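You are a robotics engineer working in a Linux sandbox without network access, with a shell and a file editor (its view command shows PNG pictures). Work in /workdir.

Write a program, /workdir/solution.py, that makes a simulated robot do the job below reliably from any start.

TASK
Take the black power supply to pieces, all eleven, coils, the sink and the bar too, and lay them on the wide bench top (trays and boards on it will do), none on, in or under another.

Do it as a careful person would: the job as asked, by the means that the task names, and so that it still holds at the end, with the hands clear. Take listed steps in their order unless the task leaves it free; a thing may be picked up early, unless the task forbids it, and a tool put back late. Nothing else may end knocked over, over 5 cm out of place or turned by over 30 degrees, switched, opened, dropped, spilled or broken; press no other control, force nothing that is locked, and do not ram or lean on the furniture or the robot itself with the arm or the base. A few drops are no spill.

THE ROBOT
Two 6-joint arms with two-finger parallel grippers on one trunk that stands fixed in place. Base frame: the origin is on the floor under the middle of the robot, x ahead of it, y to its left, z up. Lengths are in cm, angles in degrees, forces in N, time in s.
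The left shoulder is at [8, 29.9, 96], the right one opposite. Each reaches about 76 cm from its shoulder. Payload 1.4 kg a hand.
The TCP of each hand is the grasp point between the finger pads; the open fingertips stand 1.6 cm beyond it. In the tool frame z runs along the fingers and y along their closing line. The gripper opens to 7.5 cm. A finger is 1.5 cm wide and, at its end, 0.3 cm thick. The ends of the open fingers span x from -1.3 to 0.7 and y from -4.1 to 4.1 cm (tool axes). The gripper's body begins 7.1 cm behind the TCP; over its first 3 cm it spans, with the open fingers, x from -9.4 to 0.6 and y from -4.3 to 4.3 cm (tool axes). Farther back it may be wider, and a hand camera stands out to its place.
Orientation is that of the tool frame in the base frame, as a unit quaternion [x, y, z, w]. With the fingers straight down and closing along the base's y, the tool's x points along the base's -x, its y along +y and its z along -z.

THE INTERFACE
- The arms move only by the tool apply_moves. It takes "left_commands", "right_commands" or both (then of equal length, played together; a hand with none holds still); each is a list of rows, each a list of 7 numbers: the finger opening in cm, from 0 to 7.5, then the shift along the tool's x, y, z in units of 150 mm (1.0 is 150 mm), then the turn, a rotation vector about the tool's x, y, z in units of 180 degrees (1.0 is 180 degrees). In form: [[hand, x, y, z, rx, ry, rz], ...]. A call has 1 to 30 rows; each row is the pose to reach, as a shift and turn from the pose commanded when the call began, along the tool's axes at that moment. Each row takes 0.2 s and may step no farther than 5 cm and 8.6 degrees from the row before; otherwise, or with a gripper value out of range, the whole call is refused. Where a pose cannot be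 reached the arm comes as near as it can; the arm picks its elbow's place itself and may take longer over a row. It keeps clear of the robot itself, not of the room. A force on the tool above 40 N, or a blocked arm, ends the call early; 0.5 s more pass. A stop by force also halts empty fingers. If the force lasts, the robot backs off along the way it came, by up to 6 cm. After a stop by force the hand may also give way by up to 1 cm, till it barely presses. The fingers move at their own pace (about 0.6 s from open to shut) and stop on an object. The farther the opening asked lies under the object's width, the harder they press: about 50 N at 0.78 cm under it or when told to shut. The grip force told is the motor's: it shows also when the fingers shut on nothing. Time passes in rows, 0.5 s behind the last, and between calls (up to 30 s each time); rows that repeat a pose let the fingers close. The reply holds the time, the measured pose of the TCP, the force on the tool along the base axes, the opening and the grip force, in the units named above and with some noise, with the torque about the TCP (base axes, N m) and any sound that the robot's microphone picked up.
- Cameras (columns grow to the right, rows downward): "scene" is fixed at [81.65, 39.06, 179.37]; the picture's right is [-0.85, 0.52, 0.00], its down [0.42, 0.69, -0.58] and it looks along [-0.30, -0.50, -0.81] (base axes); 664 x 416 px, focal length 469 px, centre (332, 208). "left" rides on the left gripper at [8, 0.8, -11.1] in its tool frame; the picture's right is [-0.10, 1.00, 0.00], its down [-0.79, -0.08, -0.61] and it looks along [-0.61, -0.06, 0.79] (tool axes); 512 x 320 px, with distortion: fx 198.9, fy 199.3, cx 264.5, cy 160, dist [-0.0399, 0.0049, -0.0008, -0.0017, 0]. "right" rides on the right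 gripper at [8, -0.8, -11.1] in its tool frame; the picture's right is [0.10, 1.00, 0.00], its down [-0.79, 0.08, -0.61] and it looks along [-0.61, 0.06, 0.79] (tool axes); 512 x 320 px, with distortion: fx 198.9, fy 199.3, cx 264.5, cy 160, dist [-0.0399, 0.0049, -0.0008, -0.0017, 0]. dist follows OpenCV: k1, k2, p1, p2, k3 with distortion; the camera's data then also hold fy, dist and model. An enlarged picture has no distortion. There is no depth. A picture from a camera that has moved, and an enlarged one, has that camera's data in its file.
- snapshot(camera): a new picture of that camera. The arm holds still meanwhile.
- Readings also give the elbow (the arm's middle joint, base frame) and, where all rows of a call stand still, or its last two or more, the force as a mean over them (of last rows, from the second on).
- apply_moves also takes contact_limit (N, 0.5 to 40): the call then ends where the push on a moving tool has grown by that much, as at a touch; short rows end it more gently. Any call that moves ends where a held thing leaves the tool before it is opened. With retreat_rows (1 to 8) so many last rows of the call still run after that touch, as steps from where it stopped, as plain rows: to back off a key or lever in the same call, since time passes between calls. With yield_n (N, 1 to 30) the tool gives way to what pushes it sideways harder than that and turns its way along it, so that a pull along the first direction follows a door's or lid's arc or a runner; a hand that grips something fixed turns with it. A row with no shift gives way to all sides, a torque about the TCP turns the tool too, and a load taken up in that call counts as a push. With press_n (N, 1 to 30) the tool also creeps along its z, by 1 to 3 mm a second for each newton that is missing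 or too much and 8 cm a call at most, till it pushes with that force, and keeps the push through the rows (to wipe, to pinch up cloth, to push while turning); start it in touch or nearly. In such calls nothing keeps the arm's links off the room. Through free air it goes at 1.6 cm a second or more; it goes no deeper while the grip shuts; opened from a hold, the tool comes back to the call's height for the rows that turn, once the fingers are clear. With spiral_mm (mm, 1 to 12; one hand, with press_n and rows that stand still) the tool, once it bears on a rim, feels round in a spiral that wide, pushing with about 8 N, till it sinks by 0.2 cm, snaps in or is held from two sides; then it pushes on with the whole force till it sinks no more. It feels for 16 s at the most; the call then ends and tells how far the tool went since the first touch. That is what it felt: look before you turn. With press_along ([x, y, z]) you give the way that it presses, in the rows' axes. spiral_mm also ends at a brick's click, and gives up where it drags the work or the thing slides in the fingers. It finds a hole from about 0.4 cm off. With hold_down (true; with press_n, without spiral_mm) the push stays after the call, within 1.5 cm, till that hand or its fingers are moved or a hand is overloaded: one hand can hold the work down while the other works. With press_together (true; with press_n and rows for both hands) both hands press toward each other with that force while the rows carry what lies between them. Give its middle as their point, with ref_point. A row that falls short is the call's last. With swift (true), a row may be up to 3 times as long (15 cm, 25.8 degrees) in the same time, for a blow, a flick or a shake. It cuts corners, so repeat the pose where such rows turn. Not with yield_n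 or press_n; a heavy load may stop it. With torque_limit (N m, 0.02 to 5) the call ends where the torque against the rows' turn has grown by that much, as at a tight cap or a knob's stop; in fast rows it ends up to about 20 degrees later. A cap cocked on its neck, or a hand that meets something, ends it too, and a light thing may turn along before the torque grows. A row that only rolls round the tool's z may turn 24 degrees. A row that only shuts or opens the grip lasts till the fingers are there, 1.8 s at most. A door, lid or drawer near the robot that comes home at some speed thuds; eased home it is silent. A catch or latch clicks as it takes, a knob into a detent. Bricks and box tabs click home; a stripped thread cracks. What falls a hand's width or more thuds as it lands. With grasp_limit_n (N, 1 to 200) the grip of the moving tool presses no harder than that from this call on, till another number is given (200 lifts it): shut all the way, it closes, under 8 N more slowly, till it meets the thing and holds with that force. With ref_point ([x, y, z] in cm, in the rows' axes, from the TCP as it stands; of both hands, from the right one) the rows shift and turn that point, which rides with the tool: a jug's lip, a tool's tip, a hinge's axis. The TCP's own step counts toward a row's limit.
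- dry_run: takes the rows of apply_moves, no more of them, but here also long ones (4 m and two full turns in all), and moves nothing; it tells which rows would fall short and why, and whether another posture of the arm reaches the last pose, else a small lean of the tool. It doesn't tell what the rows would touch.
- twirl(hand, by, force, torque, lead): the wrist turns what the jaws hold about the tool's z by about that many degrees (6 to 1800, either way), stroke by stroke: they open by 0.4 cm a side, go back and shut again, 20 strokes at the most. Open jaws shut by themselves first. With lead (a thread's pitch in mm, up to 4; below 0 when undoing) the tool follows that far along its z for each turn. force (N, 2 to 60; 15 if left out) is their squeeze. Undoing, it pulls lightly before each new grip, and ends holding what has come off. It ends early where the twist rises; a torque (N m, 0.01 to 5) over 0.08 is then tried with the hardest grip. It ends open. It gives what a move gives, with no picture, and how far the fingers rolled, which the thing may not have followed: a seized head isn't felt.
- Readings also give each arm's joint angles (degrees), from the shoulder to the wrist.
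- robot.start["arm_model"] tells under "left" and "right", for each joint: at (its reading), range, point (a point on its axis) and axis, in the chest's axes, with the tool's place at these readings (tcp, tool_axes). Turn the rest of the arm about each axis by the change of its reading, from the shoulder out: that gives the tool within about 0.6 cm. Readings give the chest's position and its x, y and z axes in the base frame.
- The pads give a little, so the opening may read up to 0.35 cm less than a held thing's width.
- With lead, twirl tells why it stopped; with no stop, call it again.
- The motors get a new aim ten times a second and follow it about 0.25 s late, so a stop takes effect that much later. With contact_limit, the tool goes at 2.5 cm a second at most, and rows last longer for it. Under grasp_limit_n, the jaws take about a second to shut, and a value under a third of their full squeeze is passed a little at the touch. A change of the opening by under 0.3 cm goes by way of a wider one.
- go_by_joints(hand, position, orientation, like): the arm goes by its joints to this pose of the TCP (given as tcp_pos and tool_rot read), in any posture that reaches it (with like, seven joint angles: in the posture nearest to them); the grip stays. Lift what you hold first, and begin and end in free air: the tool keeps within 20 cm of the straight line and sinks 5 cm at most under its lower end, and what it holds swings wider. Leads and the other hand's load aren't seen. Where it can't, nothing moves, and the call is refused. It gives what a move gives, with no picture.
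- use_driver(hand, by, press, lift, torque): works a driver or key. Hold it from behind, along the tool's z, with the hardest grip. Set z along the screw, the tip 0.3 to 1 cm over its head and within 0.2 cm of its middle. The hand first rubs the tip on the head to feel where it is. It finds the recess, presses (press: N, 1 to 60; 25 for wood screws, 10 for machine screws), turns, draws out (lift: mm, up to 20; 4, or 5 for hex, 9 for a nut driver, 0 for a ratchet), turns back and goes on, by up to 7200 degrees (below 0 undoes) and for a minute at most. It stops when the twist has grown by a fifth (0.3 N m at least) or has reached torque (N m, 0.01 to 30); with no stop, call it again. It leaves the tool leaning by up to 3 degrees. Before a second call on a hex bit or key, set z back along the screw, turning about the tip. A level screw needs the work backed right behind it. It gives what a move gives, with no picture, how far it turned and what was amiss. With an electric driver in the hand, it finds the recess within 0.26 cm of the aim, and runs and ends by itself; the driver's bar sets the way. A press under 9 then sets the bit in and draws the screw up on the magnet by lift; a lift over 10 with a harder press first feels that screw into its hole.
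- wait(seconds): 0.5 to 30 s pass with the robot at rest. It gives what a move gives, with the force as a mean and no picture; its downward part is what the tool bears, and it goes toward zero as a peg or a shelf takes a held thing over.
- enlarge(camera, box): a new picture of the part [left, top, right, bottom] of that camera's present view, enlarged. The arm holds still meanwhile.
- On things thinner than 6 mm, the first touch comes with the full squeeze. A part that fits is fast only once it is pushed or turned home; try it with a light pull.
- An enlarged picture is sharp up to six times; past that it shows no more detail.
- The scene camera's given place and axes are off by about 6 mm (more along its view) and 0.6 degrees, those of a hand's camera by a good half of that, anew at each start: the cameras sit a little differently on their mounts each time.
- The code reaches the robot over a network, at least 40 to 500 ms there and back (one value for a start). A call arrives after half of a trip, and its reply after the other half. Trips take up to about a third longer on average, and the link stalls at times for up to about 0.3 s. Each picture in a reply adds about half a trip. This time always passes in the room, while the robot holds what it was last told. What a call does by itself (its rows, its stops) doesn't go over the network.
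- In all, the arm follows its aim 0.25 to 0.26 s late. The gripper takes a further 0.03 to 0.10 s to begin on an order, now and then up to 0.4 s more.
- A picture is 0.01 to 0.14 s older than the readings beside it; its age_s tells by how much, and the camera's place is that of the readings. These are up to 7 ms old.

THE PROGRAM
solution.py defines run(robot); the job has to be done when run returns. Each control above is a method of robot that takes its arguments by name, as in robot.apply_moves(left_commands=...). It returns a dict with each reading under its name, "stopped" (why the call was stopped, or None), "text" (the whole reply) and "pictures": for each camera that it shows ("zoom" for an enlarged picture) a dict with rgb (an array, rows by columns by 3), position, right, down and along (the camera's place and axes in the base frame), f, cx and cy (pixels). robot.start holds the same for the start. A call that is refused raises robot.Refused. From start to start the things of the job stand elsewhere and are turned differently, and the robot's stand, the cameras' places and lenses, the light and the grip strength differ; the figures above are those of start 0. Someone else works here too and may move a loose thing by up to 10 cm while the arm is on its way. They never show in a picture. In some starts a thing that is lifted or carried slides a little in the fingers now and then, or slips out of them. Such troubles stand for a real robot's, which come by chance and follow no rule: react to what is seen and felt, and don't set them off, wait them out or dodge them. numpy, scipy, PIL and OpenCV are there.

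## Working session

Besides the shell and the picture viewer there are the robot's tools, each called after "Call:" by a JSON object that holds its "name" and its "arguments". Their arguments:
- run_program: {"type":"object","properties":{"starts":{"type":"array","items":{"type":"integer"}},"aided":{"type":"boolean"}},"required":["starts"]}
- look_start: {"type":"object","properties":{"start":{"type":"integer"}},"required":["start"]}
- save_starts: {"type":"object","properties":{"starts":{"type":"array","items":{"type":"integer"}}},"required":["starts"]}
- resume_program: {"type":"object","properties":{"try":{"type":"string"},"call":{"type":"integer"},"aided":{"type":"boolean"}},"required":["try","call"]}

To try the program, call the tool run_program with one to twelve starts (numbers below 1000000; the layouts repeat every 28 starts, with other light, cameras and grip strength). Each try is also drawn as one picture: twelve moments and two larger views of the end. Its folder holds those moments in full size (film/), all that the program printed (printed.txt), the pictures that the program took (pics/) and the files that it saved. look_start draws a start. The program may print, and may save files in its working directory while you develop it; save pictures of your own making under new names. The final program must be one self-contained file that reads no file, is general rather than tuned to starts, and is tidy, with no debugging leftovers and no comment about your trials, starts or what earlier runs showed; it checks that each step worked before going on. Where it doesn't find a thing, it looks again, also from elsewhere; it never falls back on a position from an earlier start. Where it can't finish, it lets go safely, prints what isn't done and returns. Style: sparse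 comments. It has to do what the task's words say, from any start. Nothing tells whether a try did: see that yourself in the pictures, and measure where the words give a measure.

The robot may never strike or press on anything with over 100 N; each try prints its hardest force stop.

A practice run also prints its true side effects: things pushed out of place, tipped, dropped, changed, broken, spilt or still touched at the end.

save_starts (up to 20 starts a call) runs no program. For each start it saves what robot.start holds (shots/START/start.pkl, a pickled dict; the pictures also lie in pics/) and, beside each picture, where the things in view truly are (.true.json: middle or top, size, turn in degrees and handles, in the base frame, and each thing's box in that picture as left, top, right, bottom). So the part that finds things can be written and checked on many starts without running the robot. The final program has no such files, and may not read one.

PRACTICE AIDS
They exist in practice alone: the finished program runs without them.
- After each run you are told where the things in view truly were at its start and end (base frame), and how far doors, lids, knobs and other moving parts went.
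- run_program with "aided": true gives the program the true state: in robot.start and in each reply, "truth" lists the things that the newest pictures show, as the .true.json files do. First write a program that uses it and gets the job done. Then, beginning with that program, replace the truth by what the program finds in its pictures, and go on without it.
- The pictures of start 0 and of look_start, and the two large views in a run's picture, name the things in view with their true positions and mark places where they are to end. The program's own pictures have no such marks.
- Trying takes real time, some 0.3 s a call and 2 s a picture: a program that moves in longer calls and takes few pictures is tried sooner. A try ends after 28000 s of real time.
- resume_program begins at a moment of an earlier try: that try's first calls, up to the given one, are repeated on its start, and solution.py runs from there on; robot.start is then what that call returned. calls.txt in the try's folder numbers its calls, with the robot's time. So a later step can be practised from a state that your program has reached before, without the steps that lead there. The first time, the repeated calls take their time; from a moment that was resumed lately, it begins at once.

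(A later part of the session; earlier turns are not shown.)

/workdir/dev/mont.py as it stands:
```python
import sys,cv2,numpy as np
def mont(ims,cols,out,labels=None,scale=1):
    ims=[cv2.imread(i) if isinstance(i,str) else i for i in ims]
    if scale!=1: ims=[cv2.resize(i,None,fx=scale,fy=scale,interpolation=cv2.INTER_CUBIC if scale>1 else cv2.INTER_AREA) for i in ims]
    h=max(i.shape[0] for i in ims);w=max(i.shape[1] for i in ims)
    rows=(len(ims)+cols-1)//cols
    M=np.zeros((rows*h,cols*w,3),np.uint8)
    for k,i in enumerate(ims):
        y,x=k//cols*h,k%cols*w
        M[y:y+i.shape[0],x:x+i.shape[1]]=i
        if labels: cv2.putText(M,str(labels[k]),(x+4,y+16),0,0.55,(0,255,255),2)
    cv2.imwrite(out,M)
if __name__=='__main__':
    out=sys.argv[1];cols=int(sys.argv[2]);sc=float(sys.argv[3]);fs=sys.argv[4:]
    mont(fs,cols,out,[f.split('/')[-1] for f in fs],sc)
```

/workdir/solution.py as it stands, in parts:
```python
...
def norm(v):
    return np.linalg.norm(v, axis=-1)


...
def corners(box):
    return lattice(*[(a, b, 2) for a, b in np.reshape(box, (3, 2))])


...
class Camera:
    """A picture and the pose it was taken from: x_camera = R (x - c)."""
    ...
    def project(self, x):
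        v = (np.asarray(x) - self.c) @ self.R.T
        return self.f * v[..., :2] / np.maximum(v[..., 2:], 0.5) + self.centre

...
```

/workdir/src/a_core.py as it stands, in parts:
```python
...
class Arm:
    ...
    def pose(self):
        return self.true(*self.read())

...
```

Call:
{"name": "run_program", "arguments": {"starts": [22,4,0,21,25,24,18,9,16,19,1,8], "aided": true}}

```text
start 22: the program ran to its end; ended at 131 s after 90 calls; force stops 0; side effects: none; picture: runs/018_start22/film.png
truly, at the start (base frame, cm): wide bench top top [65.0, -12.0, 76.0], turned -90.0 degrees; black supply chassis middle [52.6, 10.7, 80.1], turned -100.0 degrees; dusty supply fan middle [47.7, 14.6, 80.2], turned -100.0 degrees; black supply hood middle [52.6, 10.7, 81.4], turned -100.0 degrees; brass hood screw middle [59.6, 14.5, 84.9], turned -100.0 degrees
truly, at the end (base frame, cm): wide bench top top [65.0, -12.0, 76.0], turned -90.0 degrees; black supply chassis middle [52.6, 10.7, 80.1], turned -100.0 degrees; dusty supply fan middle [47.7, 14.6, 80.2], turned -100.0 degrees; black supply hood middle [52.6, 10.7, 81.4], turned -100.0 degrees; brass hood screw middle [59.6, 14.5, 84.9], turned -100.0 degrees; brass hood screw middle [45.6, 6.9, 84.9], turned -100.0 degrees
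truly, parts that move: scrap scale tare button slides from 0 (shut) to 2 (open) mm: -0 at the start, -0 to -0 on the way, -0 at the end; supply rocker switch turns from -11 (shut) to 11 (open) degrees: -11 at the start, -11 to -11 on the way, -11 at the end
2 share 0.81 surprise 0.4 [-0.03  0.02 -0.01]
[84 122] strokes 35 -76.852759830487 43.147240169513005
[86 125] sight l score 0.23 share 0.96 surprise 0.4 [-0.03 -0.03  0.02]
[86 125] TROUBLE the supply has moved ['step:1217', 'unscrew:1059', 'hover:862'] w 3.19 7.49
far screw: the supply has moved
Not done: far screw, near screw, hood, fan, bar, sink, coils, second coil, core, board
[90 131] end

start 4: the program ran to its end; ended at 153 s after 104 calls; force stops 0; side effects: none; picture: runs/018_start4/film.png
truly, at the start (base frame, cm): wide bench top top [45.0, -12.0, 76.0], turned -90.0 degrees; black supply chassis middle [34.6, 15.9, 80.1], turned -77.0 degrees; dusty supply fan middle [28.6, 17.6, 80.2], turned -77.0 degrees; black supply hood middle [34.6, 15.9, 81.4], turned -77.0 degrees; brass hood screw middle [39.5, 22.2, 84.9], turned -77.0 degrees; brass hood screw middle [29.7, 9.7, 84.9], turned -77.0 degrees; dust brush middle [55.0, 23.0, 76.8], turned -86.0 degrees; scrap scale tare button middle [55.4, 41.0, 77.9], slid to -0.0 (shut 0.0, open 0.2); thumb screw middle [59.2, 5.0, 84.9], turned -90.0 degrees; mended supply connector middle [62.5, 31.0, 76.5], turned 0.0 degrees; start bridge middle [62.5, 33.0, 76.5], turned 0.0 degrees; sleeved loom middle [63.9, 24.6, 76.8]; supply rocker switch middle [67.4, 21.6, 80.6], turned to -11.0 degrees (shut -11.0, open 11.0); supply fan wheel middle [69.3, 28.9, 80.3], turned to 0.0 degrees (shut 0.0, open 360.0); scrap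 scale middle [64.0, 46.5, 76.9], turned -90.0 degrees; sponge middle [64.4, 12.9, 77.6]
truly, at the end (base frame, cm): wide bench top top [45.0, -12.0, 76.0], turned -90.0 degrees; black supply chassis middle [39.6, 2.3, 80.1], turned -119.0 degrees; black supply hood middle [39.6, 2.3, 81.4], turned -119.0 degrees; brass hood screw middle [47.4, 3.6, 84.9], turned -119.0 degrees; brass hood screw middle [31.7, 1.0, 84.9], turned -119.0 degrees; copper coil middle [55.2, -36.0, 77.8], turned -125.0 degrees; choke core middle [55.5, -34.7, 77.8], turned -125.0 degrees; copper coil middle [56.6, -33.9, 77.8], turned -125.0 degrees; copper coil middle [56.5, -42.9, 77.8], turned -70.0 degrees; choke core middle [56.5, -44.2, 77.8], turned -70.0 degrees; dust brush middle [55.0, 23.0, 76.8], turned -86.0 degrees; steel yoke middle [58.1, -36.5, 77.8], turned -125.0 degrees; copper coil middle [57.3, -45.2, 77.8], turned -70.0 degrees; steel yoke middle [59.4, -43.1, 77.8], turned -70.0 degrees; start bridge middle [62.5, 33.0, 76.5], turned 0.0 degrees; mended supply connector middle [62.5, 31.0, 76.5], turned 0.0 degrees
truly, parts that move: scrap scale tare button slides from 0 (shut) to 2 (open) mm: -0 at the start, -0 to -0 on the way, -0 at the end; supply rocker switch turns from -11 (shut) to 11 (open) degrees: -11 at the start, -11 to -11 on the way, -11 at the end; supply fan wheel turns from 0 (shut) to 360 (open) degrees: 0 at the start, 0 to 0 on the way, 0 at the end
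are 0.87 surprise 0.1 [-0.02  0.03 -0.01]
[98 144] strokes 15 -143.35951828595333 76.64048171404667
[100 147] sight l score 0.18 share 0.96 surprise 1.4 [ 0.04  0.07 -0.  ]
[100 147] TROUBLE the supply has moved ['step:1217', 'unscrew:1059', 'hover:862'] w 3.23 7.5
far screw: the supply has moved
Not done: far screw, near screw, hood, fan, bar, sink, coils, second coil, core, board
[104 153] end

start 0: the program ran to its end; ended at 182 s after 100 calls; force stops 0; side effects: none; picture: runs/018_start0/film.png
truly, at the start (base frame, cm): wide bench top top [55.0, -7.0, 76.0], turned -90.0 degrees; black supply chassis middle [49.2, 18.3, 80.1], turned -46.0 degrees; supply circuit board middle [50.6, 19.7, 78.7], turned -46.0 degrees; dusty supply fan middle [43.1, 16.6, 80.2], turned -46.0 degrees; black supply hood middle [49.2, 18.3, 81.4], turned -46.0 degrees; brass hood screw middle [50.1, 26.2, 84.9], turned -46.0 degrees; brass hood screw middle [48.2, 10.4, 84.9], turned -46.0 degrees; dust brush middle [65.0, 28.0, 76.8], turned -86.0 degrees; thumb screw middle [69.2, 10.0, 84.9], turned -90.0 degrees
truly, at the end (base frame, cm): wide bench top top [55.0, -7.0, 76.0], turned -90.0 degrees; black supply chassis middle [43.9, 2.4, 80.1], turned -116.0 degrees; black supply hood middle [43.9, 2.4, 81.4], turned -116.0 degrees; brass hood screw middle [51.7, 4.2, 84.9], turned -116.0 degrees; brass hood screw middle [36.2, 0.7, 84.9], turned -116.0 degrees; copper coil middle [65.2, -31.0, 77.8], turned -125.0 degrees; choke core middle [65.6, -29.7, 77.8], turned -125.0 degrees; choke core middle [66.5, -39.2, 77.8], turned -70.0 degrees; copper coil middle [66.5, -37.9, 77.8], turned -70.0 degrees; dust brush middle [65.0,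 28.0, 76.8], turned -86.0 degrees
truly, parts that move: scrap scale tare button slides from 0 (shut) to 2 (open) mm: -0 at the start, -0 to -0 on the way, -0 at the end; supply rocker switch turns from -11 (shut) to 11 (open) degrees: -11 at the start, -11 to -11 on the way, -11 at the end
 share 0.82 surprise 0.2 [-0.01 -0.04 -0.02]
[94 171] strokes 35 -99.6584260585887 40.34157394141129
[96 175] sight l score 0.27 share 0.97 surprise 3.0 [-0.13 -0.19 -0.01]
[96 175] TROUBLE the supply has moved ['step:1217', 'unscrew:1059', 'hover:862'] w 3.13 7.49
far screw: the supply has moved
Not done: far screw, near screw, hood, fan, bar, sink, coils, second coil, core, board
[100 182] end

start 21: the program ran to its end; ended at 705 s after 438 calls; force stops 0; side effects: none; picture: runs/018_start21/film.png
truly, at the start (base frame, cm): wide bench top top [60.0, -7.0, 76.0], turned -90.0 degrees; black supply chassis middle [56.0, 15.0, 80.1], turned -103.0 degrees; dusty supply fan middle [51.3, 19.2, 80.2], turned -103.0 degrees; black supply hood middle [56.0, 15.0, 81.4], turned -103.0 degrees; brass hood screw middle [63.1, 18.5, 84.9], turned -103.0 degrees; brass hood screw middle [48.8, 11.5, 84.9], turned -103.0 degrees
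truly, at the end (base frame, cm): wide bench top top [60.0, -7.0, 76.0], turned -90.0 degrees; black supply chassis middle [48.1, 2.9, 80.1], turned -111.0 degrees; supply circuit board middle [50.0, 2.2, 78.7], turned -111.0 degrees; comb heat sink middle [50.2, 53.4, 78.4], turned -92.0 degrees; dusty supply fan middle [44.2, 49.4, 80.0], turned -73.0 degrees; leaved steel core middle [44.7, -0.2, 78.6], turned -102.0 degrees; taped choke coil middle [48.1, 41.2, 77.8], turned -72.0 degrees; taped choke coil middle [43.9, 27.6, 77.8], turned -82.0 degrees; leaved steel bar middle [54.1, 44.5, 76.6], turned -32.0 degrees; black supply hood middle [51.0, -52.9, 81.1], turned 177.0 degrees; brass hood screw middle [55.9, 51.4, 76.7], turned 30.0 degrees; brass hood screw middle [50.3, 49.3, 77.1], turned -32.0 degrees
truly, parts that move: supply rocker switch turns from -11 (shut) to 11 (open) degrees: -11 at the start, -11 to -11 on the way, -11 at the end; scrap scale tare button slides from 0 (shut) to 2 (open) mm: -0 at the start, -0 to -0 on the way, -0 at the end; supply fan wheel turns from 0 (shut) to 360 (open) degrees: 0 at the start, 0 to 0 on the way, 0 at the end
04]
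[422 678] sight r score 0.41 share 0.65 surprise 15.4 [-0.26  0.4   0.22]
[425 683] sight r score 0.38 share 0.43 surprise 7.8 [-0.16  0.15  0.15]
[431 693] held [-1.72  0.58  2.31] [-1.83  0.11  2.31] [ 0.   0.6 -0.6]
[431 693] TROUBLE the supply is not held down ['step:1221', 'take_out:1130', 'hold_down:953'] w 7.52 0.01
core: the supply is not held down
Not done: core, board
[438 705] end

start 25: the program ran to its end; ended at 490 s after 371 calls; force stops 0; side effects: none; picture: runs/018_start25/film.png
truly, at the start (base frame, cm): wide bench top top [60.0, -17.0, 76.0], turned -90.0 degrees; black supply chassis middle [54.0, 8.0, 80.1], turned -100.0 degrees; supply circuit board middle [56.0, 7.6, 78.7], turned -100.0 degrees; dusty supply fan middle [49.1, 11.9, 80.2], turned -100.0 degrees; black supply hood middle [54.0, 8.0, 81.4], turned -100.0 degrees; brass hood screw middle [61.0, 11.8, 84.9], turned -100.0 degrees; brass hood screw middle [47.0, 4.1, 84.9], turned -100.0 degrees
truly, at the end (base frame, cm): wide bench top top [60.0, -17.0, 76.0], turned -90.0 degrees; black supply chassis middle [49.3, 3.4, 80.1], turned -110.0 degrees; supply circuit board middle [51.2, 2.7, 78.7], turned -110.0 degrees; comb heat sink middle [49.8, -1.2, 79.4], turned -110.0 degrees; dusty supply fan middle [45.2, 8.1, 80.2], turned -110.0 degrees; black supply hood middle [47.0, 4.1, 81.4], turned -112.0 degrees; brass hood screw middle [57.3, 42.4, 77.1], turned -51.0 degrees; brass hood screw middle [51.8, 42.8, 77.1], turned -42.0 degrees
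truly, parts that move: supply rocker switch turns from -11 (shut) to 11 (open) degrees: -11 at the start, -11 to -11 on the way, -11 at the end; scrap scale tare button slides from 0 (shut) to 2 (open) mm: -0 at the start, -0 to -0 on the way, -0 at the end; supply fan wheel turns from 0 (shut) to 360 (open) degrees: 0 at the start, 0 to 0 on the way, 0 at the end
prise 7.8 [-0.03 -0.07  0.1 ]
[363 479] TROUBLE the grip missed ['step:1219', 'lift_hood:1107', 'close_on:875'] w 2.76 1.57
hood: the grip missed
[366 482] >> stopped in row 3 (right hand): the force on the tool changed by as much as was asked; the commanded pose now lies on the row's line, as far along as the tool got
Not done: hood, fan, bar, sink, coils, second coil, core, board
[371 490] end

start 24: the program ran to its end; ended at 546 s after 349 calls; force stops 0; side effects: none; picture: runs/018_start24/film.png
truly, at the start (base frame, cm): wide bench top top [55.0, -17.0, 76.0], turned -90.0 degrees; black supply chassis middle [47.7, -1.2, 80.1], turned -110.0 degrees; dusty supply fan middle [43.6, 3.6, 80.2], turned -110.0 degrees; black supply hood middle [47.7, -1.2, 81.4], turned -110.0 degrees; brass hood screw middle [55.3, 1.4, 84.9], turned -110.0 degrees; brass hood screw middle [40.2, -3.7, 84.9], turned -110.0 degrees; thumb screw middle [69.2, 0.0, 84.9], turned -90.0 degrees
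truly, at the end (base frame, cm): wide bench top top [55.0, -17.0, 76.0], turned -90.0 degrees; black supply chassis middle [43.3, 0.6, 80.1], turned -114.0 degrees; supply circuit board middle [46.2, 16.1, 77.9], turned 164.0 degrees; dusty supply fan middle [55.8, 37.9, 80.0], turned 3.0 degrees; leaved steel core middle [48.6, 31.1, 78.5], turned -76.0 degrees; taped choke coil middle [55.7, 32.7, 77.8], turned -87.0 degrees; taped choke coil middle [56.1, 30.3, 77.8], turned -87.0 degrees; black supply hood middle [46.3, -55.9, 81.1], turned 173.0 degrees; brass hood screw middle [43.9, 42.0, 77.1], turned -66.0 degrees; brass hood screw middle [49.6, 42.3, 77.1], turned -38.0 degrees; copper coil middle [65.2, -41.0, 77.8], turned -125.0 degrees; choke core middle [65.5, -39.7, 77.8], turned -125.0 degrees; copper coil middle [66.6, -38.9, 77.8], turned -125.0 degrees
truly, parts that move: scrap scale tare button slides from 0 (shut) to 2 (open) mm: -0 at the start, -0 to -0 on the way, -0 at the end; supply rocker switch turns from -11 (shut) to 11 (open) degrees: -11 at the start, -11 to -11 on the way, -11 at the end; supply fan wheel turns from 0 (shut) to 360 (open) degrees: 0 at the start, 0 to 0 on the way, 0 at the end
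l score 0.50 share 0.49 surprise 22.3 [-0.27  0.56  0.18]
[331 509] sight l score 0.45 share 0.53 surprise 43.4 [ 0.88 -0.25 -0.  ]
[338 520] pull 2.6355024235690365 [  0.8  -1.  -10.1] 3.55
[339 521] >> heard: pop
[339 521] pull 1.0075647495881128 [ 1.3 -0.2 -1.1] 3.55
[343 532] lay board [46.   16.   79.13] turn -80.0
[344 538] down [ 0.29  0.07 -0.07] [-0.9  0.5  2. ] 3.55
Done.
[349 546] end

start 18: the program ran to its end; ended at 574 s after 366 calls; force stops 0; side effects: none; picture: runs/018_start18/film.png
truly, at the start (base frame, cm): wide bench top top [65.0, 3.0, 76.0], turned -90.0 degrees; black supply chassis middle [53.8, 22.9, 80.1], turned -72.0 degrees; supply circuit board middle [55.7, 23.5, 78.7], turned -72.0 degrees; dusty supply fan middle [47.7, 24.0, 80.2], turned -72.0 degrees; black supply hood middle [53.8, 22.9, 81.4], turned -72.0 degrees; brass hood screw middle [58.2, 29.5, 84.9], turned -72.0 degrees; brass hood screw middle [49.5, 16.2, 84.9], turned -72.0 degrees
truly, at the end (base frame, cm): wide bench top top [65.0, 3.0, 76.0], turned -90.0 degrees; black supply chassis middle [52.2, 11.7, 80.1], turned -93.0 degrees; supply circuit board middle [54.2, 11.6, 78.7], turned -93.0 degrees; comb heat sink middle [54.0, 7.4, 79.4], turned -93.0 degrees; dusty supply fan middle [46.9, 15.0, 80.2], turned -93.0 degrees; taped choke coil middle [48.5, 8.9, 79.3], turned -93.0 degrees; black supply hood middle [46.0, 12.0, 81.5], turned -91.0 degrees; brass hood screw middle [49.3, 63.0, 77.1], turned -29.0 degrees; brass hood screw middle [49.2, 57.9, 77.1], turned -79.0 degrees
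truly, parts that move: supply rocker switch turns from -11 (shut) to 11 (open) degrees: -11 at the start, -11 to -11 on the way, -11 at the end; scrap scale tare button slides from 0 (shut) to 2 (open) mm: -0 at the start, -0 to -0 on the way, -0 at the end; supply fan wheel turns from 0 (shut) to 360 (open) degrees: 0 at the start, 0 to 0 on the way, 0 at the end
8.39] [ 0.1  0.2 -3.9]
[358 558] TROUBLE the hood does not come off ['step:1219', 'lift_hood:1113'] w 2.75 0.26
hood: the hood does not come off
[361 565] >> stopped in row 19 (right hand): the force on the tool changed by as much as was asked; the commanded pose now lies on the row's line, as far along as the tool got
Not done: hood, fan, bar, sink, coils, second coil, core, board
[366 574] end

start 9: the program ran to its end; ended at 477 s after 308 calls; force stops 0; side effects: none; picture: runs/018_start9/film.png
truly, at the start (base frame, cm): wide bench top top [60.0, -2.0, 76.0], turned -90.0 degrees; black supply chassis middle [52.4, 22.4, 80.1], turned -116.0 degrees; dusty supply fan middle [48.8, 27.5, 80.2], turned -116.0 degrees; black supply hood middle [52.4, 22.4, 81.4], turned -116.0 degrees; brass hood screw middle [60.2, 24.1, 84.9], turned -116.0 degrees; brass hood screw middle [44.7, 20.7, 84.9], turned -116.0 degrees
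truly, at the end (base frame, cm): wide bench top top [60.0, -2.0, 76.0], turned -90.0 degrees; black supply chassis middle [47.9, 3.4, 80.1], turned -112.0 degrees; supply circuit board middle [49.8, 2.7, 78.7], turned -112.0 degrees; dusty supply fan middle [43.9, 8.3, 80.2], turned -112.0 degrees; taped choke coil middle [42.5, -0.4, 79.3], turned -112.0 degrees; black supply hood middle [44.7, 0.0, 84.4], turned -109.0 degrees; brass hood screw middle [43.6, 51.7, 77.1], turned -39.0 degrees; brass hood screw middle [42.7, 38.2, 77.1], turned -41.0 degrees
truly, parts that move: scrap scale tare button slides from 0 (shut) to 2 (open) mm: -0 at the start, -0 to -0 on the way, -0 at the end; supply rocker switch turns from -11 (shut) to 11 (open) degrees: -11 at the start, -11 to -11 on the way, -11 at the end; supply fan wheel turns from 0 (shut) to 360 (open) degrees: 0 at the start, 0 to 0 on the way, 0 at the end
BLE there is no room on the bench ['step:1219', 'lift_hood:1114', 'lay:1018', 'choose_spot:1011'] w 2.78 0.27
hood: there is no room on the bench
[304 470] >> stopped in row 3 (right hand): the force on the tool changed by as much as was asked; the commanded pose now lies on the row's line, as far along as the tool got
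Not done: hood, fan, bar, sink, coils, second coil, core, board
[308 477] end

start 16: the program ran to its end; ended at 590 s after 293 calls; force stops 0; side effects: none; picture: runs/018_start16/film.png
truly, at the start (base frame, cm): wide bench top top [50.0, -12.0, 76.0], turned -90.0 degrees; black supply chassis middle [42.8, -2.7, 80.1], turned -26.0 degrees; dusty supply fan middle [37.7, -6.3, 80.2], turned -26.0 degrees; black supply hood middle [42.8, -2.7, 81.4], turned -26.0 degrees; brass hood screw middle [41.0, 5.1, 84.9], turned -26.0 degrees; brass hood screw middle [44.6, -10.4, 84.9], turned -26.0 degrees; choke core middle [60.5, -34.7, 77.8], turned -125.0 degrees; copper coil middle [60.2, -36.0, 77.8], turned -125.0 degrees; copper coil middle [61.6, -33.9, 77.8], turned -125.0 degrees; pliers middle [65.4, -22.8, 76.8], turned -15.0 degrees; steel yoke middle [63.1, -36.5, 77.8], turned -125.0 degrees; copper coil middle [61.5, -42.9, 77.8], turned -70.0 degrees; choke core middle [61.5, -44.2, 77.8], turned -70.0 degrees; copper coil middle [62.3, -45.2, 77.8], turned -70.0 degrees; dust brush middle [60.0, 23.0, 76.8], turned -86.0 degrees; steel yoke middle [64.4, -43.1, 77.8], turned -70.0 degrees
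truly, at the end (base frame, cm): wide bench top top [50.0, -12.0, 76.0], turned -90.0 degrees; black supply chassis middle [37.2, -0.4, 80.1], turned -121.0 degrees; supply circuit board middle [39.0, -1.5, 78.7], turned -121.0 degrees; black supply hood middle [42.5, -55.5, 81.1], turned 169.0 degrees; brass hood screw middle [49.9, 47.5, 77.1], turned -60.0 degrees; scrap scale tare button middle [60.4, 41.0, 77.9], slid to -0.0 (shut 0.0, open 0.2); dust brush middle [60.0, 23.0, 76.8], turned -86.0 degrees
truly, parts that move: scrap scale tare button slides from 0 (shut) to 2 (open) mm: -0 at the start, -0 to -0 on the way, -0 at the end
0 degrees)
[288 580] sight r score 0.10 share 0.00 surprise 0.1 [3.99 6.59 0.  ]
[288 580] TROUBLE the supply has moved ['step:1221', 'take_out:1130', 'hold_down:944'] w 7.45 0.0
board: the supply has moved
[293 590] >> right hand out of reach, approached as far as the arm can: row 7 (row 7: joint 4 at its end (1 is at the shoulder); short by 4.1 cm and 8.0 degrees)
Not done: board
[293 590] end

start 19: the program ran to its end; ended at 668 s after 389 calls; force stops 0; side effects: none; picture: runs/018_start19/film.png
truly, at the start (base frame, cm): wide bench top top [50.0, -2.0, 76.0], turned -90.0 degrees; black supply chassis middle [44.3, 13.4, 80.1], turned -129.0 degrees; dusty supply fan middle [41.9, 19.2, 80.2], turned -129.0 degrees; black supply hood middle [44.3, 13.4, 81.4], turned -129.0 degrees; brass hood screw middle [52.3, 13.4, 84.9], turned -129.0 degrees; brass hood screw middle [36.3, 13.4, 84.9], turned -129.0 degrees; thumb screw middle [64.2, 15.0, 84.9], turned -90.0 degrees; choke core middle [60.6, -24.7, 77.8], turned -125.0 degrees; pliers middle [65.4, -12.8, 76.8], turned -15.0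 degrees; copper coil middle [60.2, -26.0, 77.8], turned -125.0 degrees; dust brush middle [60.0, 33.0, 76.8], turned -86.0 degrees; copper coil middle [61.6, -23.9, 77.8], turned -125.0 degrees
truly, at the end (base frame, cm): wide bench top top [50.0, -2.0, 76.0], turned -90.0 degrees; black supply chassis middle [39.8, 2.2, 80.1], turned -119.0 degrees; supply circuit board middle [41.6, 1.2, 78.7], turned -119.0 degrees; dusty supply fan middle [47.2, 54.6, 80.0], turned -51.0 degrees; black supply hood middle [43.8, -52.7, 81.1], turned 169.0 degrees; brass hood screw middle [39.5, 54.8, 77.1], turned 70.0 degrees; brass hood screw middle [34.7, 55.8, 77.1], turned 180.0 degrees; dust brush middle [60.0, 33.0, 76.8], turned -86.0 degrees; scrap scale tare button middle [60.4, 51.0, 77.9], slid to -0.0 (shut 0.0, open 0.2); thumb screw middle [64.2, 15.0, 84.9], turned -90.0 degrees
truly, parts that move: scrap scale tare button slides from 0 (shut) to 2 (open) mm: -0 at the start, -0 to -0 on the way, -0 at the end; supply rocker switch turns from -11 (shut) to 11 (open) degrees: -11 at the start, -11 to -11 on the way, -11 at the end; supply fan wheel turns from 0 (shut) to 360 (open) degrees: 0 at the start, 0 to 0 on the way, 0 at the end
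39.4     2.23 -119.32]
[376 644] sight l score 0.63 share 0.67 surprise 1.2 [-0.09 -0.07  0.04]
[379 650] sight r score 0.58 share 0.68 surprise 1.1 [ 0.12 -0.01 -0.05]
[382 656] sight r score 0.25 share 0.92 surprise 4.9 [-0.24 -0.22 -0.02]
[382 656] TROUBLE the supply has moved ['step:1221', 'take_out:1130', 'hold_down:944'] w 7.48 0.04
board: the supply has moved
Not done: board
[389 668] end

start 1: the program ran to its end; ended at 519 s after 281 calls; force stops 0; side effects: none; picture: runs/018_start1/film.png
truly, at the start (base frame, cm): wide bench top top [45.0, -7.0, 76.0], turned -90.0 degrees; black supply chassis middle [43.9, 5.4, 80.1], turned -91.0 degrees; dusty supply fan middle [38.5, 8.5, 80.2], turned -91.0 degrees; black supply hood middle [43.9, 5.4, 81.4], turned -91.0 degrees; brass hood screw middle [50.2, 10.2, 84.9], turned -91.0 degrees; brass hood screw middle [37.6, 0.6, 84.9], turned -91.0 degrees; thumb screw middle [59.2, 10.0, 84.9], turned -90.0 degrees; pliers middle [60.4, -17.8, 76.8], turned -15.0 degrees; choke core middle [55.6, -29.7, 77.8], turned -125.0 degrees; dust brush middle [55.0, 28.0, 76.8], turned -86.0 degrees; copper coil middle [56.6, -28.9, 77.8], turned -125.0 degrees; copper coil middle [55.2, -31.0, 77.8], turned -125.0 degrees; supply hood middle [65.0, 5.0, 80.4], turned -90.0 degrees; sponge middle [64.0, 17.0, 77.6]; copper coil middle [56.5, -37.9, 77.8], turned -70.0 degrees; choke core middle [56.5, -39.2, 77.8], turned -70.0 degrees
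truly, at the end (base frame, cm): wide bench top top [45.0, -7.0, 76.0], turned -90.0 degrees; black supply chassis middle [36.2, 1.9, 80.1], turned -121.0 degrees; supply circuit board middle [37.9, 0.9, 78.7], turned -121.0 degrees; comb heat sink middle [47.6, 48.4, 78.4], turned 9.0 degrees; dusty supply fan middle [34.7, 48.6, 80.0], turned -41.0 degrees; leaved steel core middle [41.3, 54.0, 78.5], turned -22.0 degrees; taped choke coil middle [33.1, 39.5, 77.8], turned -82.0 degrees; leaved steel bar middle [44.6, 43.3, 76.6], turned -51.0 degrees; black supply hood middle [38.6, -53.7, 81.1], turned 159.0 degrees; brass hood screw middle [36.0, 53.0, 77.1], turned -48.0 degrees; brass hood screw middle [41.8, 48.1, 77.1], turned -32.0 degrees; scrap scale tare button middle [55.4, 46.0, 77.9], slid to -0.0 (shut 0.0, open 0.2); dust brush middle [55.0, 28.0, 76.8], turned -86.0 degrees; copper coil middle [55.2, -31.0, 77.8], turned -125.0 degrees; choke core middle [56.5, -39.2, 77.8], turned -70.0 degrees; copper coil middle [56.5, -37.9, 77.8], turned -70.0 degrees
truly, parts that move: scrap scale tare button slides from 0 (shut) to 2 (open) mm: -0 at the start, -0 to -0 on the way, -0 at the end
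509] >> right hand out of reach, approached as far as the arm can: row 6 (row 6: joint 6 at its end (1 is at the shoulder); short by 0.8 cm and 0.0 degrees)
[276 510] held [ 5.85 -3.84  7.63] [ 8.55 -5.11  9.37] [-0.1 -0.2  0.5]
[276 510] TROUBLE the supply is not held down ['step:1221', 'take_out:1130', 'hold_down:953'] w 7.46 0.0
board: the supply is not held down
Not done: board
[281 519] end

start 8: the program ran to its end; ended at 486 s after 275 calls; force stops 0; side effects: none; picture: runs/018_start8/film.png
truly, at the start (base frame, cm): wide bench top top [60.0, -2.0, 76.0], turned -90.0 degrees; black supply chassis middle [50.9, 13.9, 80.1], turned -40.0 degrees; supply circuit board middle [52.1, 15.4, 78.7], turned -40.0 degrees; dusty supply fan middle [45.0, 11.6, 80.2], turned -40.0 degrees; black supply hood middle [50.9, 13.9, 81.4], turned -40.0 degrees; brass hood screw middle [51.0, 21.8, 84.9], turned -40.0 degrees; brass hood screw middle [50.7, 5.9, 84.9], turned -40.0 degrees
truly, at the end (base frame, cm): wide bench top top [60.0, -2.0, 76.0], turned -90.0 degrees; black supply chassis middle [49.3, 2.3, 80.1], turned -111.0 degrees; dusty supply fan middle [45.3, 7.0, 80.2], turned -111.0 degrees; black supply hood middle [48.3, 2.5, 81.4], turned -113.0 degrees; brass hood screw middle [44.5, 56.4, 77.1], turned -131.0 degrees
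truly, parts that move: supply rocker switch turns from -11 (shut) to 11 (open) degrees: -11 at the start, -11 to -11 on the way, -11 at the end; supply fan wheel turns from 0 (shut) to 360 (open) degrees: 0 at the start, 0 to 0 on the way, 0 at the end
ht l score 0.94 share 0.68 surprise 0.4 [0.01 0.05 0.  ]
[260 461] strokes 15 -152.23821763229967 67.76178236770033
[262 465] sight l score 0.85 share 0.61 surprise 1.1 [-0.08  0.02  0.04]
[269 476] TROUBLE the grip missed ['step:1217', 'unscrew:1072', 'close_on:875'] w 0.01 7.52
near screw: the grip missed
Not done: near screw, hood, fan, bar, sink, coils, second coil, core, board
[275 486] end
```

```bash
cd /workdir; cat > dev/tr.sh <<'E'
#!/bin/bash
# troubles and notable messages of a run
for d in runs/$1_*; do echo "-- $d"; grep -E "TROUBLE|>>|Error|Done|Not done" $d/printed.txt | grep -vE "heard: pop$" | sed -E "s/\['step:[0-9]+', //; s/; the commanded pose.*//; s/'//g" | cut -c1-${2:-130} | head -${3:-14}; done
E
chmod +x dev/tr.sh; for s in 21 25 24 18 9 16 19 1 8; do dev/tr.sh 018 110 9 | awk "/start$s\$/{f=1;print;next} /^--/{f=0} f"; done
```

```text
-- runs/018_start21
[290 452] TROUBLE the piece does not come loose take_out:1138, pull:1126] w 3.56 0.01
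[292 457] >> stopped in row 15 (left hand): the force on the tool changed by as much as was asked
[312 495] TROUBLE the supply is not held down take_out:1130, hold_down:953] w 7.43 0.0
[330 529] TROUBLE the supply is not held down take_out:1130, hold_down:953] w 7.43 0.0
[348 563] TROUBLE the supply is not held down take_out:1130, hold_down:953] w 7.43 0.0
[363 586] TROUBLE the grip missed take_out:1130, hold_down:934, arrange:917, close_on:875] w 1.35 0.0
[365 588] >> stopped in row 3 (left hand): the force on the tool changed by as much as was asked
[381 608] TROUBLE the grip missed take_out:1130, hold_down:934, arrange:917, close_on:875] w 1.3 1.39
[383 611] >> stopped in row 4 (left hand): the force on the tool changed by as much as was asked
-- runs/018_start25
[167 231] TROUBLE the grip missed lift_hood:1107, close_on:875] w 2.76 1.53
[170 234] >> stopped in row 3 (right hand): the force on the tool changed by as much as was asked
[195 265] TROUBLE the grip missed lift_hood:1107, close_on:875] w 2.76 1.55
[198 268] >> stopped in row 3 (right hand): the force on the tool changed by as much as was asked
[223 300] TROUBLE the grip missed lift_hood:1107, close_on:875] w 2.76 1.53
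[226 303] >> stopped in row 5 (right hand): the force on the tool changed by as much as was asked
[251 334] TROUBLE the grip missed lift_hood:1107, close_on:875] w 2.76 1.55
[254 337] >> stopped in row 3 (right hand): the force on the tool changed by as much as was asked
[265 354] >> right hand out of reach, approached as far as the arm can: row 13 (row 13: joint 4 at its end (1 
-- runs/018_start24
[155 223] TROUBLE the grip missed lift_hood:1107, close_on:875] w 2.75 1.55
[158 226] >> stopped in row 4 (right hand): the force on the tool changed by as much as was asked
Done.
-- runs/018_start18
[165 255] TROUBLE the hood does not come off lift_hood:1113] w 2.75 0.27
[168 262] >> stopped in row 18 (right hand): the force on the tool changed by as much as was asked
[194 301] >> stopped in row 14 (right hand): the held thing left the tool
[194 301] TROUBLE the hood does not come off lift_hood:1113] w 2.75 0.02
[220 340] TROUBLE the hood does not come off lift_hood:1113] w 2.75 0.27
[223 348] >> stopped in row 18 (right hand): the force on the tool changed by as much as was asked
[248 386] TROUBLE the hood does not come off lift_hood:1113] w 2.75 0.27
[251 393] >> stopped in row 15 (right hand): the force on the tool changed by as much as was asked
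[274 429] TROUBLE the hood does not come off lift_hood:1113] w 2.75 0.28
-- runs/018_start9
[40 55] TROUBLE the supply has moved unscrew:1059, hover:862] w 3.27 7.5
[48 71] TROUBLE the supply has moved unscrew:1059, hover:862] w 3.13 7.5
[161 247] TROUBLE there is no room on the bench unscrew:1085, lay:1018, choose_spot:1011] w 1.17 7.5
[163 251] >> stopped in row 12 (left hand): the force on the tool changed by as much as was asked
[180 278] >> stopped in row 9 (left hand): the held thing left the tool
[180 278] TROUBLE the screw jams unscrew:1074] w 0.0 7.5
[201 311] TROUBLE there is no room on the bench unscrew:1085, lay:1018, choose_spot:1011] w 1.2 7.5
[203 315] >> stopped in row 11 (left hand): the force on the tool changed by as much as was asked
[246 386] TROUBLE there is no room on the bench lift_hood:1114, lay:1018, choose_spot:1011] w 2.78 0.27
-- runs/018_start16
[225 441] >> heard: pop, pop
[269 543] >> right hand out of reach, approached as far as the arm can: row 5 (row 5: joint 3 at its end (1 is
[274 549] >> right hand out of reach, approached as far as the arm can: row 1 (row 1: the arm would meet the r
[275 550] >> right hand out of reach, approached as far as the arm can: row 1 (row 1: the arm would meet the r
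[276 555] TROUBLE the supply is not held down take_out:1130, hold_down:953] w 7.45 0.02
[280 565] >> right hand out of reach, approached as far as the arm can: row 9 (row 9: joint 4 at its end (1 is
[284 574] >> right hand out of reach, approached as far as the arm can: row 4 (row 4: joint 4 at its end (1 is
[286 578] >> right hand out of reach, approached as far as the arm can: row 10 (row 10: joint 6 at its end (1 
[288 580] TROUBLE the supply has moved take_out:1130, hold_down:944] w 7.45 0.0
-- runs/018_start19
[277 461] >> right hand out of reach, approached as far as the arm can: row 6 (row 6: the arm would meet the r
[278 461] TROUBLE the supply has moved take_out:1130, hold_down:944] w 7.45 0.0
[280 464] >> right hand out of reach, approached as far as the arm can: row 4 (row 4: the arm would meet the r
[286 478] >> right hand out of reach, approached as far as the arm can: row 13 (row 13: joint 4 at its end (1 
[289 483] >> right hand out of reach, approached as far as the arm can: row 6 (row 6: the arm would meet the r
[296 493] TROUBLE the supply is not held down take_out:1130, hold_down:953] w 7.45 0.0
[318 530] >> right hand out of reach, approached as far as the arm can: row 9 (row 9: joint 4 at its end (1 is
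[322 535] TROUBLE the supply has moved take_out:1130, hold_down:944] w 7.48 0.01
[334 559] TROUBLE the supply has moved take_out:1130, hold_down:944] w 7.48 0.01
-- runs/018_start1
[268 501] >> right hand out of reach, approached as far as the arm can: row 5 (row 5: the arm would meet the r
[270 503] >> right hand out of reach, approached as far as the arm can: row 1 (row 1: the arm would meet the r
[271 504] >> right hand out of reach, approached as far as the arm can: row 1 (row 1: the arm would meet the r
[272 505] >> right hand out of reach, approached as far as the arm can: row 1 (row 1: the arm would meet the r
[273 506] >> right hand out of reach, approached as far as the arm can: row 1 (row 1: the arm would meet the r
[274 507] >> right hand out of reach, approached as far as the arm can: row 1 (row 1: the arm would meet the r
[275 509] >> right hand out of reach, approached as far as the arm can: row 6 (row 6: joint 6 at its end (1 is
[276 510] TROUBLE the supply is not held down take_out:1130, hold_down:953] w 7.46 0.0
Not done: board
-- runs/018_start8
[37 63] TROUBLE the left arm cannot reach there unscrew:1069, descend:867, settle:426, play:353] w 3.21 7.52
[46 81] TROUBLE the supply has moved unscrew:1059, hover:862] w 3.25 7.52
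[54 98] TROUBLE the supply has moved unscrew:1059, hover:862] w 3.21 7.52
[175 311] TROUBLE there is no room on the bench unscrew:1085, lay:1018, choose_spot:1011] w 1.15 7.52
[177 316] >> stopped in row 12 (left hand): the force on the tool changed by as much as was asked
[198 354] TROUBLE there is no room on the bench unscrew:1085, lay:1018, choose_spot:1011] w 1.11 7.52
[200 359] >> stopped in row 11 (left hand): the force on the tool changed by as much as was asked
[220 393] >> heard: thud, thud
[234 415] TROUBLE the grip missed unscrew:1072, close_on:875] w 0.0 7.52
```

```bash
cd /workdir; grep -vE "sight" runs/018_start24/printed.txt | cut -c1-150 | head -70; grep -A22 "===== core" runs/018_start21/printed.txt | head -16| cut -c1-150; grep -h "meet the r" runs/018_start1/printed.txt | head -1
```

```text
[16 19] edge 33.5 work [  43.8    -1.   -119.36] [ 7.49  4.7  10.29  2.1   2.1   4.8 ]
[16 19] ===== far screw [  47.92   -1.46 -111.27]
[18 20] slide left ((0, 0, 9.6), 90, 30) [-4.16  0.42 -8.29]
[34 41] strokes 35 -92.13773466314049 27.862265336859508
[81 104] rise 960.0 0.047834815104991435
[88 113] rise 1080.0 1.1083308084018313
[90 116] lay far screw [44.   42.   78.46] turn 49.999999999999986
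[91 124] down [0.12 0.03 0.14] [0.7 0.3 1.6] 1.16
[93 127] ===== near screw [  44.34   -0.59 -117.96]
[97 132] strokes 15 -161.420137013151 58.57986298684901
[122 173] rise 880.0 0.08854831231082017
[129 185] rise 1100.0 0.749615455991659
[131 187] lay near screw [50.   42.   78.59] turn 59.99999999999996
[132 195] down [0.06 0.11 0.08] [-0.1  0.6  2.4] 1.15
[134 198] ===== hood [  44.34   -0.6  -118.15]
[145 212] hood right ((0, 0, 9.6), 180, 25)
[155 223] TROUBLE the grip missed ['step:1219', 'lift_hood:1107', 'close_on:875'] w 2.75 1.55
hood: the grip missed
[158 226] >> stopped in row 4 (right hand): the force on the tool changed by as much as was asked; the commanded pose now lies on the row's line, as f
[161 232] ===== hood [  44.7    -0.53 -117.58]
[172 243] hood right ((0, 0, 9.6), 180, 25)
[183 258] hood up [-0.47 -0.45 10.04] [-1.6 -0.9 -3.9]
[183 258] lay hood [ 46.   -56.    86.21] turn -70.0
[185 267] down [-0.63 -0.02 -0.16] [-0.4  0.4  2.1] 0.29
[188 272] ===== fan [  44.57   -0.51 -117.77]
[202 296] held [-0.04 -0.18 -0.02] [-0.02 -0.11 -0.37] [-0.7 -0.2 12.6]
[216 313] >> heard: pop
[216 313] pull 0.47588750662835366 [0.1 0.7 0. ] 2.38
[217 316] lay fan [56.   38.   83.41] turn 119.99999999999997
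[218 323] down [-0.06  0.02  0.04] [0.9 0.4 1.5] 2.38
[220 326] ===== bar [  44.32   -0.52 -117.8 ]
[233 342] >> heard: pop
[233 342] pull 1.090531705654115 [ 0.9 -0.4 -0.8] 3.82
[234 343] lay bar [44.   36.   78.04] turn 89.99999999999999
[235 351] down [ 0.21 -0.07 -0.05] [-0.3 -0.3  2.3] 3.82
[237 354] ===== sink [  44.39   -0.56 -117.67]
[251 371] >> heard: pop
[251 371] pull 0.7205363340271447 [ 0.3 -0.1 -1.6] 1.1
[252 373] lay sink [56.   44.   80.77] turn 20.000000000000004
[253 380] down [0.17 0.3  0.09] [ 1.1 -0.5  1.5] 1.09
[255 383] ===== coils [  44.37   -0.59 -117.54]
[268 402] >> heard: pop
[269 405] >> heard: pop
[269 405] pull 0.8933583336894912 [ 0.5  0.5 -1.4] 4.67
[270 408] lay coils [54.   23.   79.28] turn 29.999999999999986
[271 414] down [ 0.06  0.26 -0.07] [ 1.1 -0.2  2.2] 4.67
[273 416] ===== second coil [  44.38   -0.57 -117.6 ]
[274 416] locate 0.51 [ 0.    0.   -0.02] -87.53275168160681
[277 421] locate 0.62 [-0.2  -0.01 -0.  ] -87.53275168160685
[285 431] lay second coil [56.   33.   79.66] turn 0.0
[286 436] down [ 0.06 -0.06  0.04] [ 0.2 -0.5  2.3] 3.51
[288 439] ===== core [  44.38   -0.57 -117.6 ]
[302 457] pull 2.4549134699247475 [  1.8  -1.3 -12. ] 3.58
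[303 459] pull 3.356747301874421 [  2.4  -1.1 -13.2] 3.58
[304 460] >> heard: pop
[304 460] pull 0.7783933389654436 [ 0.   1.3 -1.6] 3.58
[305 462] lay core [49.   31.   80.52] turn 40.00000000000001
[306 468] down [-0.22  0.14 -0.07] [-0.4 -0.6  2.7] 3.58
[308 471] ===== board [  44.35   -0.62 -117.37]
[325 503] held [-0.09 -0.05  0.17] [ 0.21 -0.53 -0.46] [-0.9 -0.2 11.9]
[338 520] pull 2.6355024235690365 [  0.8  -1.  -10.1] 3.55
[339 521] >> heard: pop
[339 521] pull 1.0075647495881128 [ 1.3 -0.2 -1.1] 3.55
[343 532] lay board [46.   16.   79.13] turn -80.0
[344 538] down [ 0.29  0.07 -0.07] [-0.9  0.5  2. ] 3.55
Done.
[349 546] end
                                                                                                                                                      
[274 429] ===== core [  47.89    3.19 -111.88]
[278 433] sight l score 0.56 share 0.66 surprise 1.5 [0.1  0.14 0.1 ]
[280 435] sight l score 0.55 share 0.62 surprise 6.8 [-0.02 -0.01  0.12]
[286 445] pull 2.524888575023013 [  1.4  -0.1 -10.5] 3.56
[287 446] pull 3.416722422433196 [  1.9  -0.7 -11.8] 3.56
[288 448] >> heard: pop
[288 448] pull 1.528375959375282 [-0.6  0.8 -0.9] 3.56
[289 450] pull 1.489832908480551 [-0.1  0.  -1.2] 3.56
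[290 452] pull 1.461076683261524 [-0.6 -0.4 -2.3] 3.56
[290 452] TROUBLE the piece does not come loose ['step:1221', 'take_out:1138', 'pull:1126'] w 3.56 0.01
core: the piece does not come loose
[292 457] >> stopped in row 15 (left hand): the force on the tool changed by as much as was asked; the commanded pose now lies on the row's line, as f
[298 470] ===== core [  47.84    3.31 -111.92]
[300 473] sight l score 0.53 share 0.55 surprise 44.9 [0.07 0.84 0.12]
[303 480] sight r score 0.42 share 0.69 surprise 4.1 [-0.    0.16  0.18]
[306 485] sight r score 0.36 share 0.46 surprise 21.3 [-0.1  -0.08  0.26]
[268 501] >> right hand out of reach, approached as far as the arm can: row 5 (row 5: the arm would meet the robot's body; short by 0.4 cm and 0.0 degrees)
```

```bash
cd /workdir; cat > dev/maps.py <<'E'
import sys;sys.path.insert(0,'/workdir/dev')
from mont import *;import pickle
ims=[];lab=[]
for a in sys.argv[1:]:
    r,idx=a.split(':');d=[e for e in pickle.load(open(f'/workdir/runs/{r}/log.pkl','rb')) if e['tag']=='survey']
    for i in map(int,idx.split(',')):
        e=d[i];im=np.dstack([e['bare']*200]*3).astype(np.uint8);im=cv2.resize(im,None,fx=1.6,fy=1.6,interpolation=0)
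        for c in e['known']: cv2.polylines(im,[cv2.convexHull(((c[:,:2]-[10,-80])*3.2).astype(np.int32))],1,(0,0,255))
        ims+=[e['pic']['rgb'][::-1,::-1,::-1].copy(),np.ascontiguousarray(im.transpose(1,0,2)[::-1,::-1])];lab+=[f"{r} {i} #{e['n']}",'']
mont(ims,4,'/workdir/viz/a.png',lab,.8)
E
python3 dev/maps.py 018_start9:0,3,5,-1 018_start8:2,-1 018_start24:2,-1
```

```text
(no output)
```

View /workdir/viz/a.png

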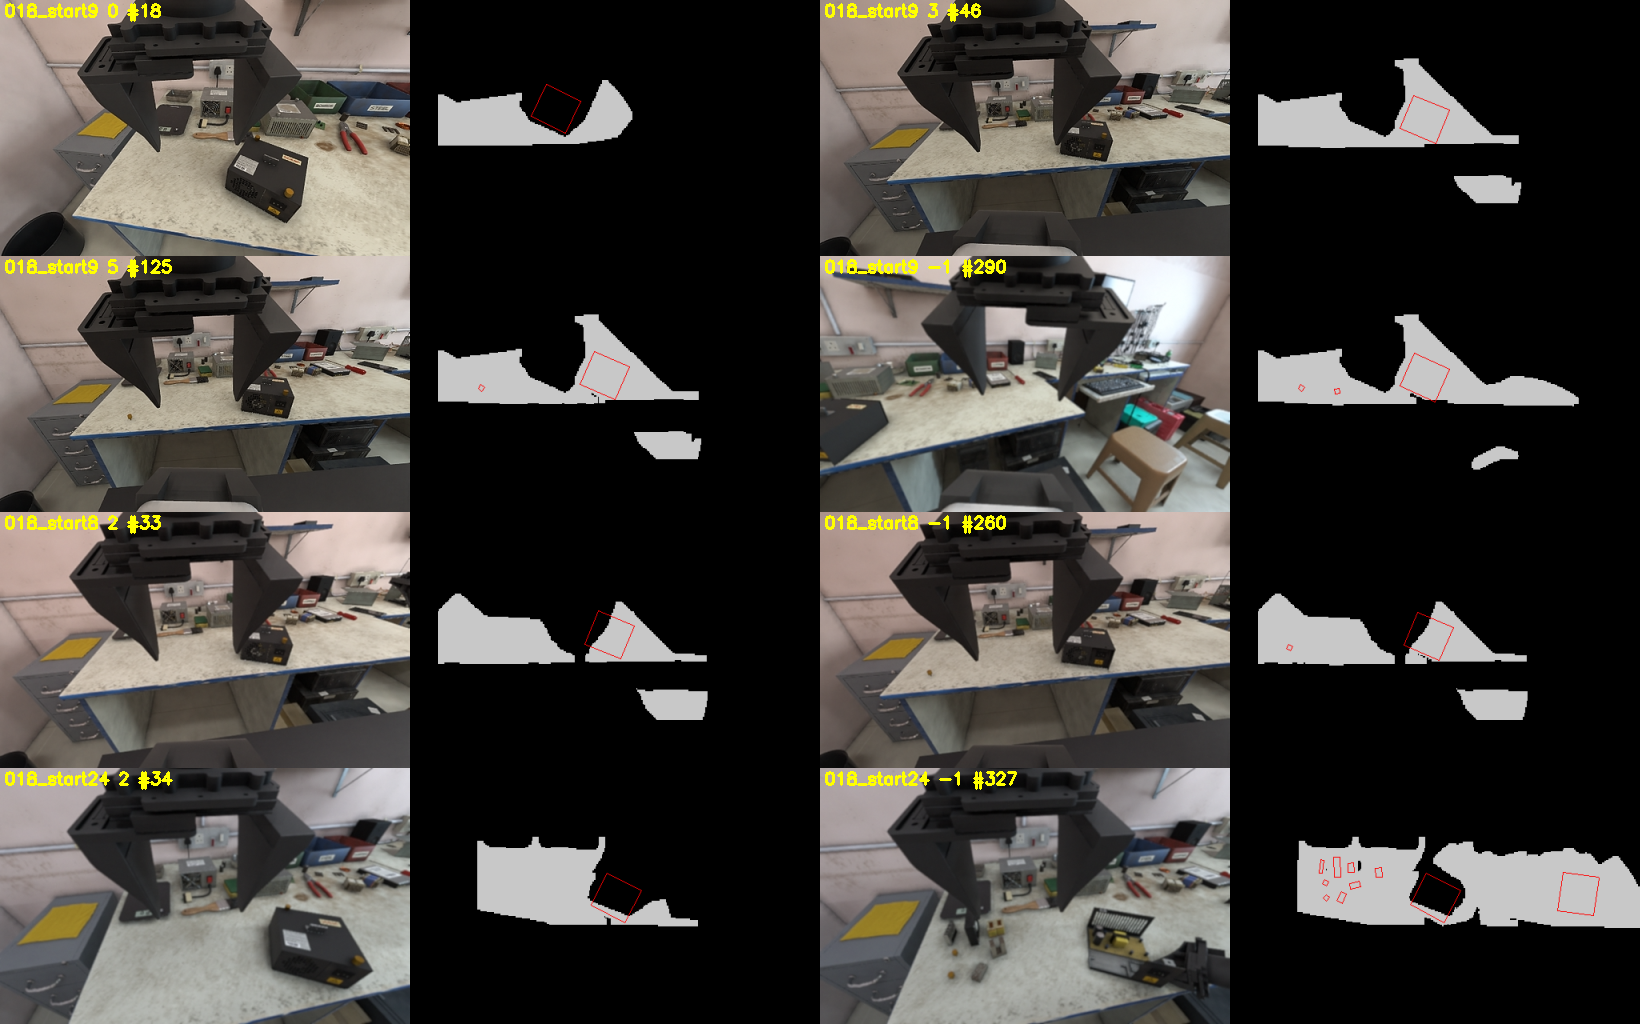

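```bash
cd /workdir; python3 - <<'E'
import pickle,sys;sys.path.insert(0,'dev');sys.path.insert(0,'.')
from solution import *;from mont import mont
ims=[]
for r,ns in(('018_start25',(150,165)),('018_start24',(60,155))):
  d=[e for e in pickle.load(open(f'runs/{r}/log.pkl','rb')) if e['tag']=='sight' and ns[0]<=e['n']<=ns[1]]
  for e in d[-4:]:
    c=Camera(e['pic'],*e['seen']);u=c.project(np.array([0,0,9.5]));k=c.f/norm(c.c-[0,0,9.5])/50
    M=np.array([[k,0,u[0]-k*150],[0,k,u[1]-k*150]]);im=cv2.warpAffine((np.sqrt(e['pic']['rgb']/255)*255).astype(np.uint8)[...,::-1].copy(),M,(300,300),flags=cv2.INTER_CUBIC|cv2.WARP_INVERSE_MAP)
    for q in corners((-1.6,1.6,0,0,8.4,10.6)):
        v=(c.project(q)-u)/k+150;cv2.circle(im,tuple(v.astype(int)),2,(0,0,255),-1)
    ims.append(im[::-1,::-1].copy())
mont(ims,4,'viz/a.png')
E
grep -A12 "hood right" runs/018_start25/printed.txt | head -5 | cut -c1-140; grep -B3 -A3 "thud" runs/018_start8/printed.txt | cut -c1-150; grep -h "hood up" runs/018_*/printed.txt | cut -c1-100 | head -12; grep -h "hood right" runs/018_*/printed.txt | awk '{print $NF}' | tr '\n' ' '
```

```text
[158 220] hood right ((0, 0, 9.6), 180, 40)
[160 224] sight r score 0.93 share 0.66 surprise 0.1 [ 0.02 -0.02  0.01]
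[162 226] sight r score 0.90 share 0.90 surprise 1.2 [ 0.13  0.03 -0.  ]
[167 231] TROUBLE the grip missed ['step:1219', 'lift_hood:1107', 'close_on:875'] w 2.76 1.53
hood: the grip missed
[210 375] sight l score 0.92 share 0.84 surprise 3.1 [ 0.02 -0.16 -0.01]
[210 375] slide left ((0, 0, 9.6), 90, 20) [  0.3   -2.2  -20.05]
[212 378] sight l score 0.92 share 0.79 surprise 1.4 [ 0.03 -0.01 -0.02]
[220 393] >> heard: thud, thud
[224 397] sight l score 0.92 share 0.68 surprise 1.0 [-0.07  0.05 -0.06]
[226 401] strokes 15 -152.15902399046024 67.84097600953976
[228 405] sight l score 0.85 share 0.62 surprise 0.9 [-0.13  0.01  0.03]
[135 237] hood up [-0.24 -0.23 10.47] [-0.5 -0.8 -3.7]
[145 271] hood up [-0.18 -0.12 10.52] [-1.2 -0.9 -4.2]
[165 255] hood up [-0.58 -0.38  7.88] [ 0.1  1.4 -3.5]
[194 301] hood up [0.07 0.06 8.88] [0.4 0.  0.6]
[220 340] hood up [-0.52 -0.35  7.61] [ 0.  -0.2 -4.1]
[248 386] hood up [-0.49 -0.32  7.95] [ 0.8  0.5 -2.4]
[274 429] hood up [-0.49 -0.26  8.33] [-0.9  0.6 -4.3]
[302 474] hood up [-0.42 -0.48  8.41] [-3.7 -2.3 -4.6]
[358 558] hood up [-0.66 -0.43  8.39] [ 0.1  0.2 -3.9]
[148 230] hood up [-0.24 -0.21 10.48] [-1.1 -0.5 -3.1]
[172 248] hood up [-0.6  -0.26 10.04] [-1.1 -0.4 -3.7]
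[183 258] hood up [-0.47 -0.45 10.04] [-1.6 -0.9 -3.9]
15) 10) 70) 65) 65) 60) 60) 55) 55) 55) 15) 35) 25) 25) 40) 40) 40) 40) 40) 40) 40) 40) 40) 35) 35) 
```

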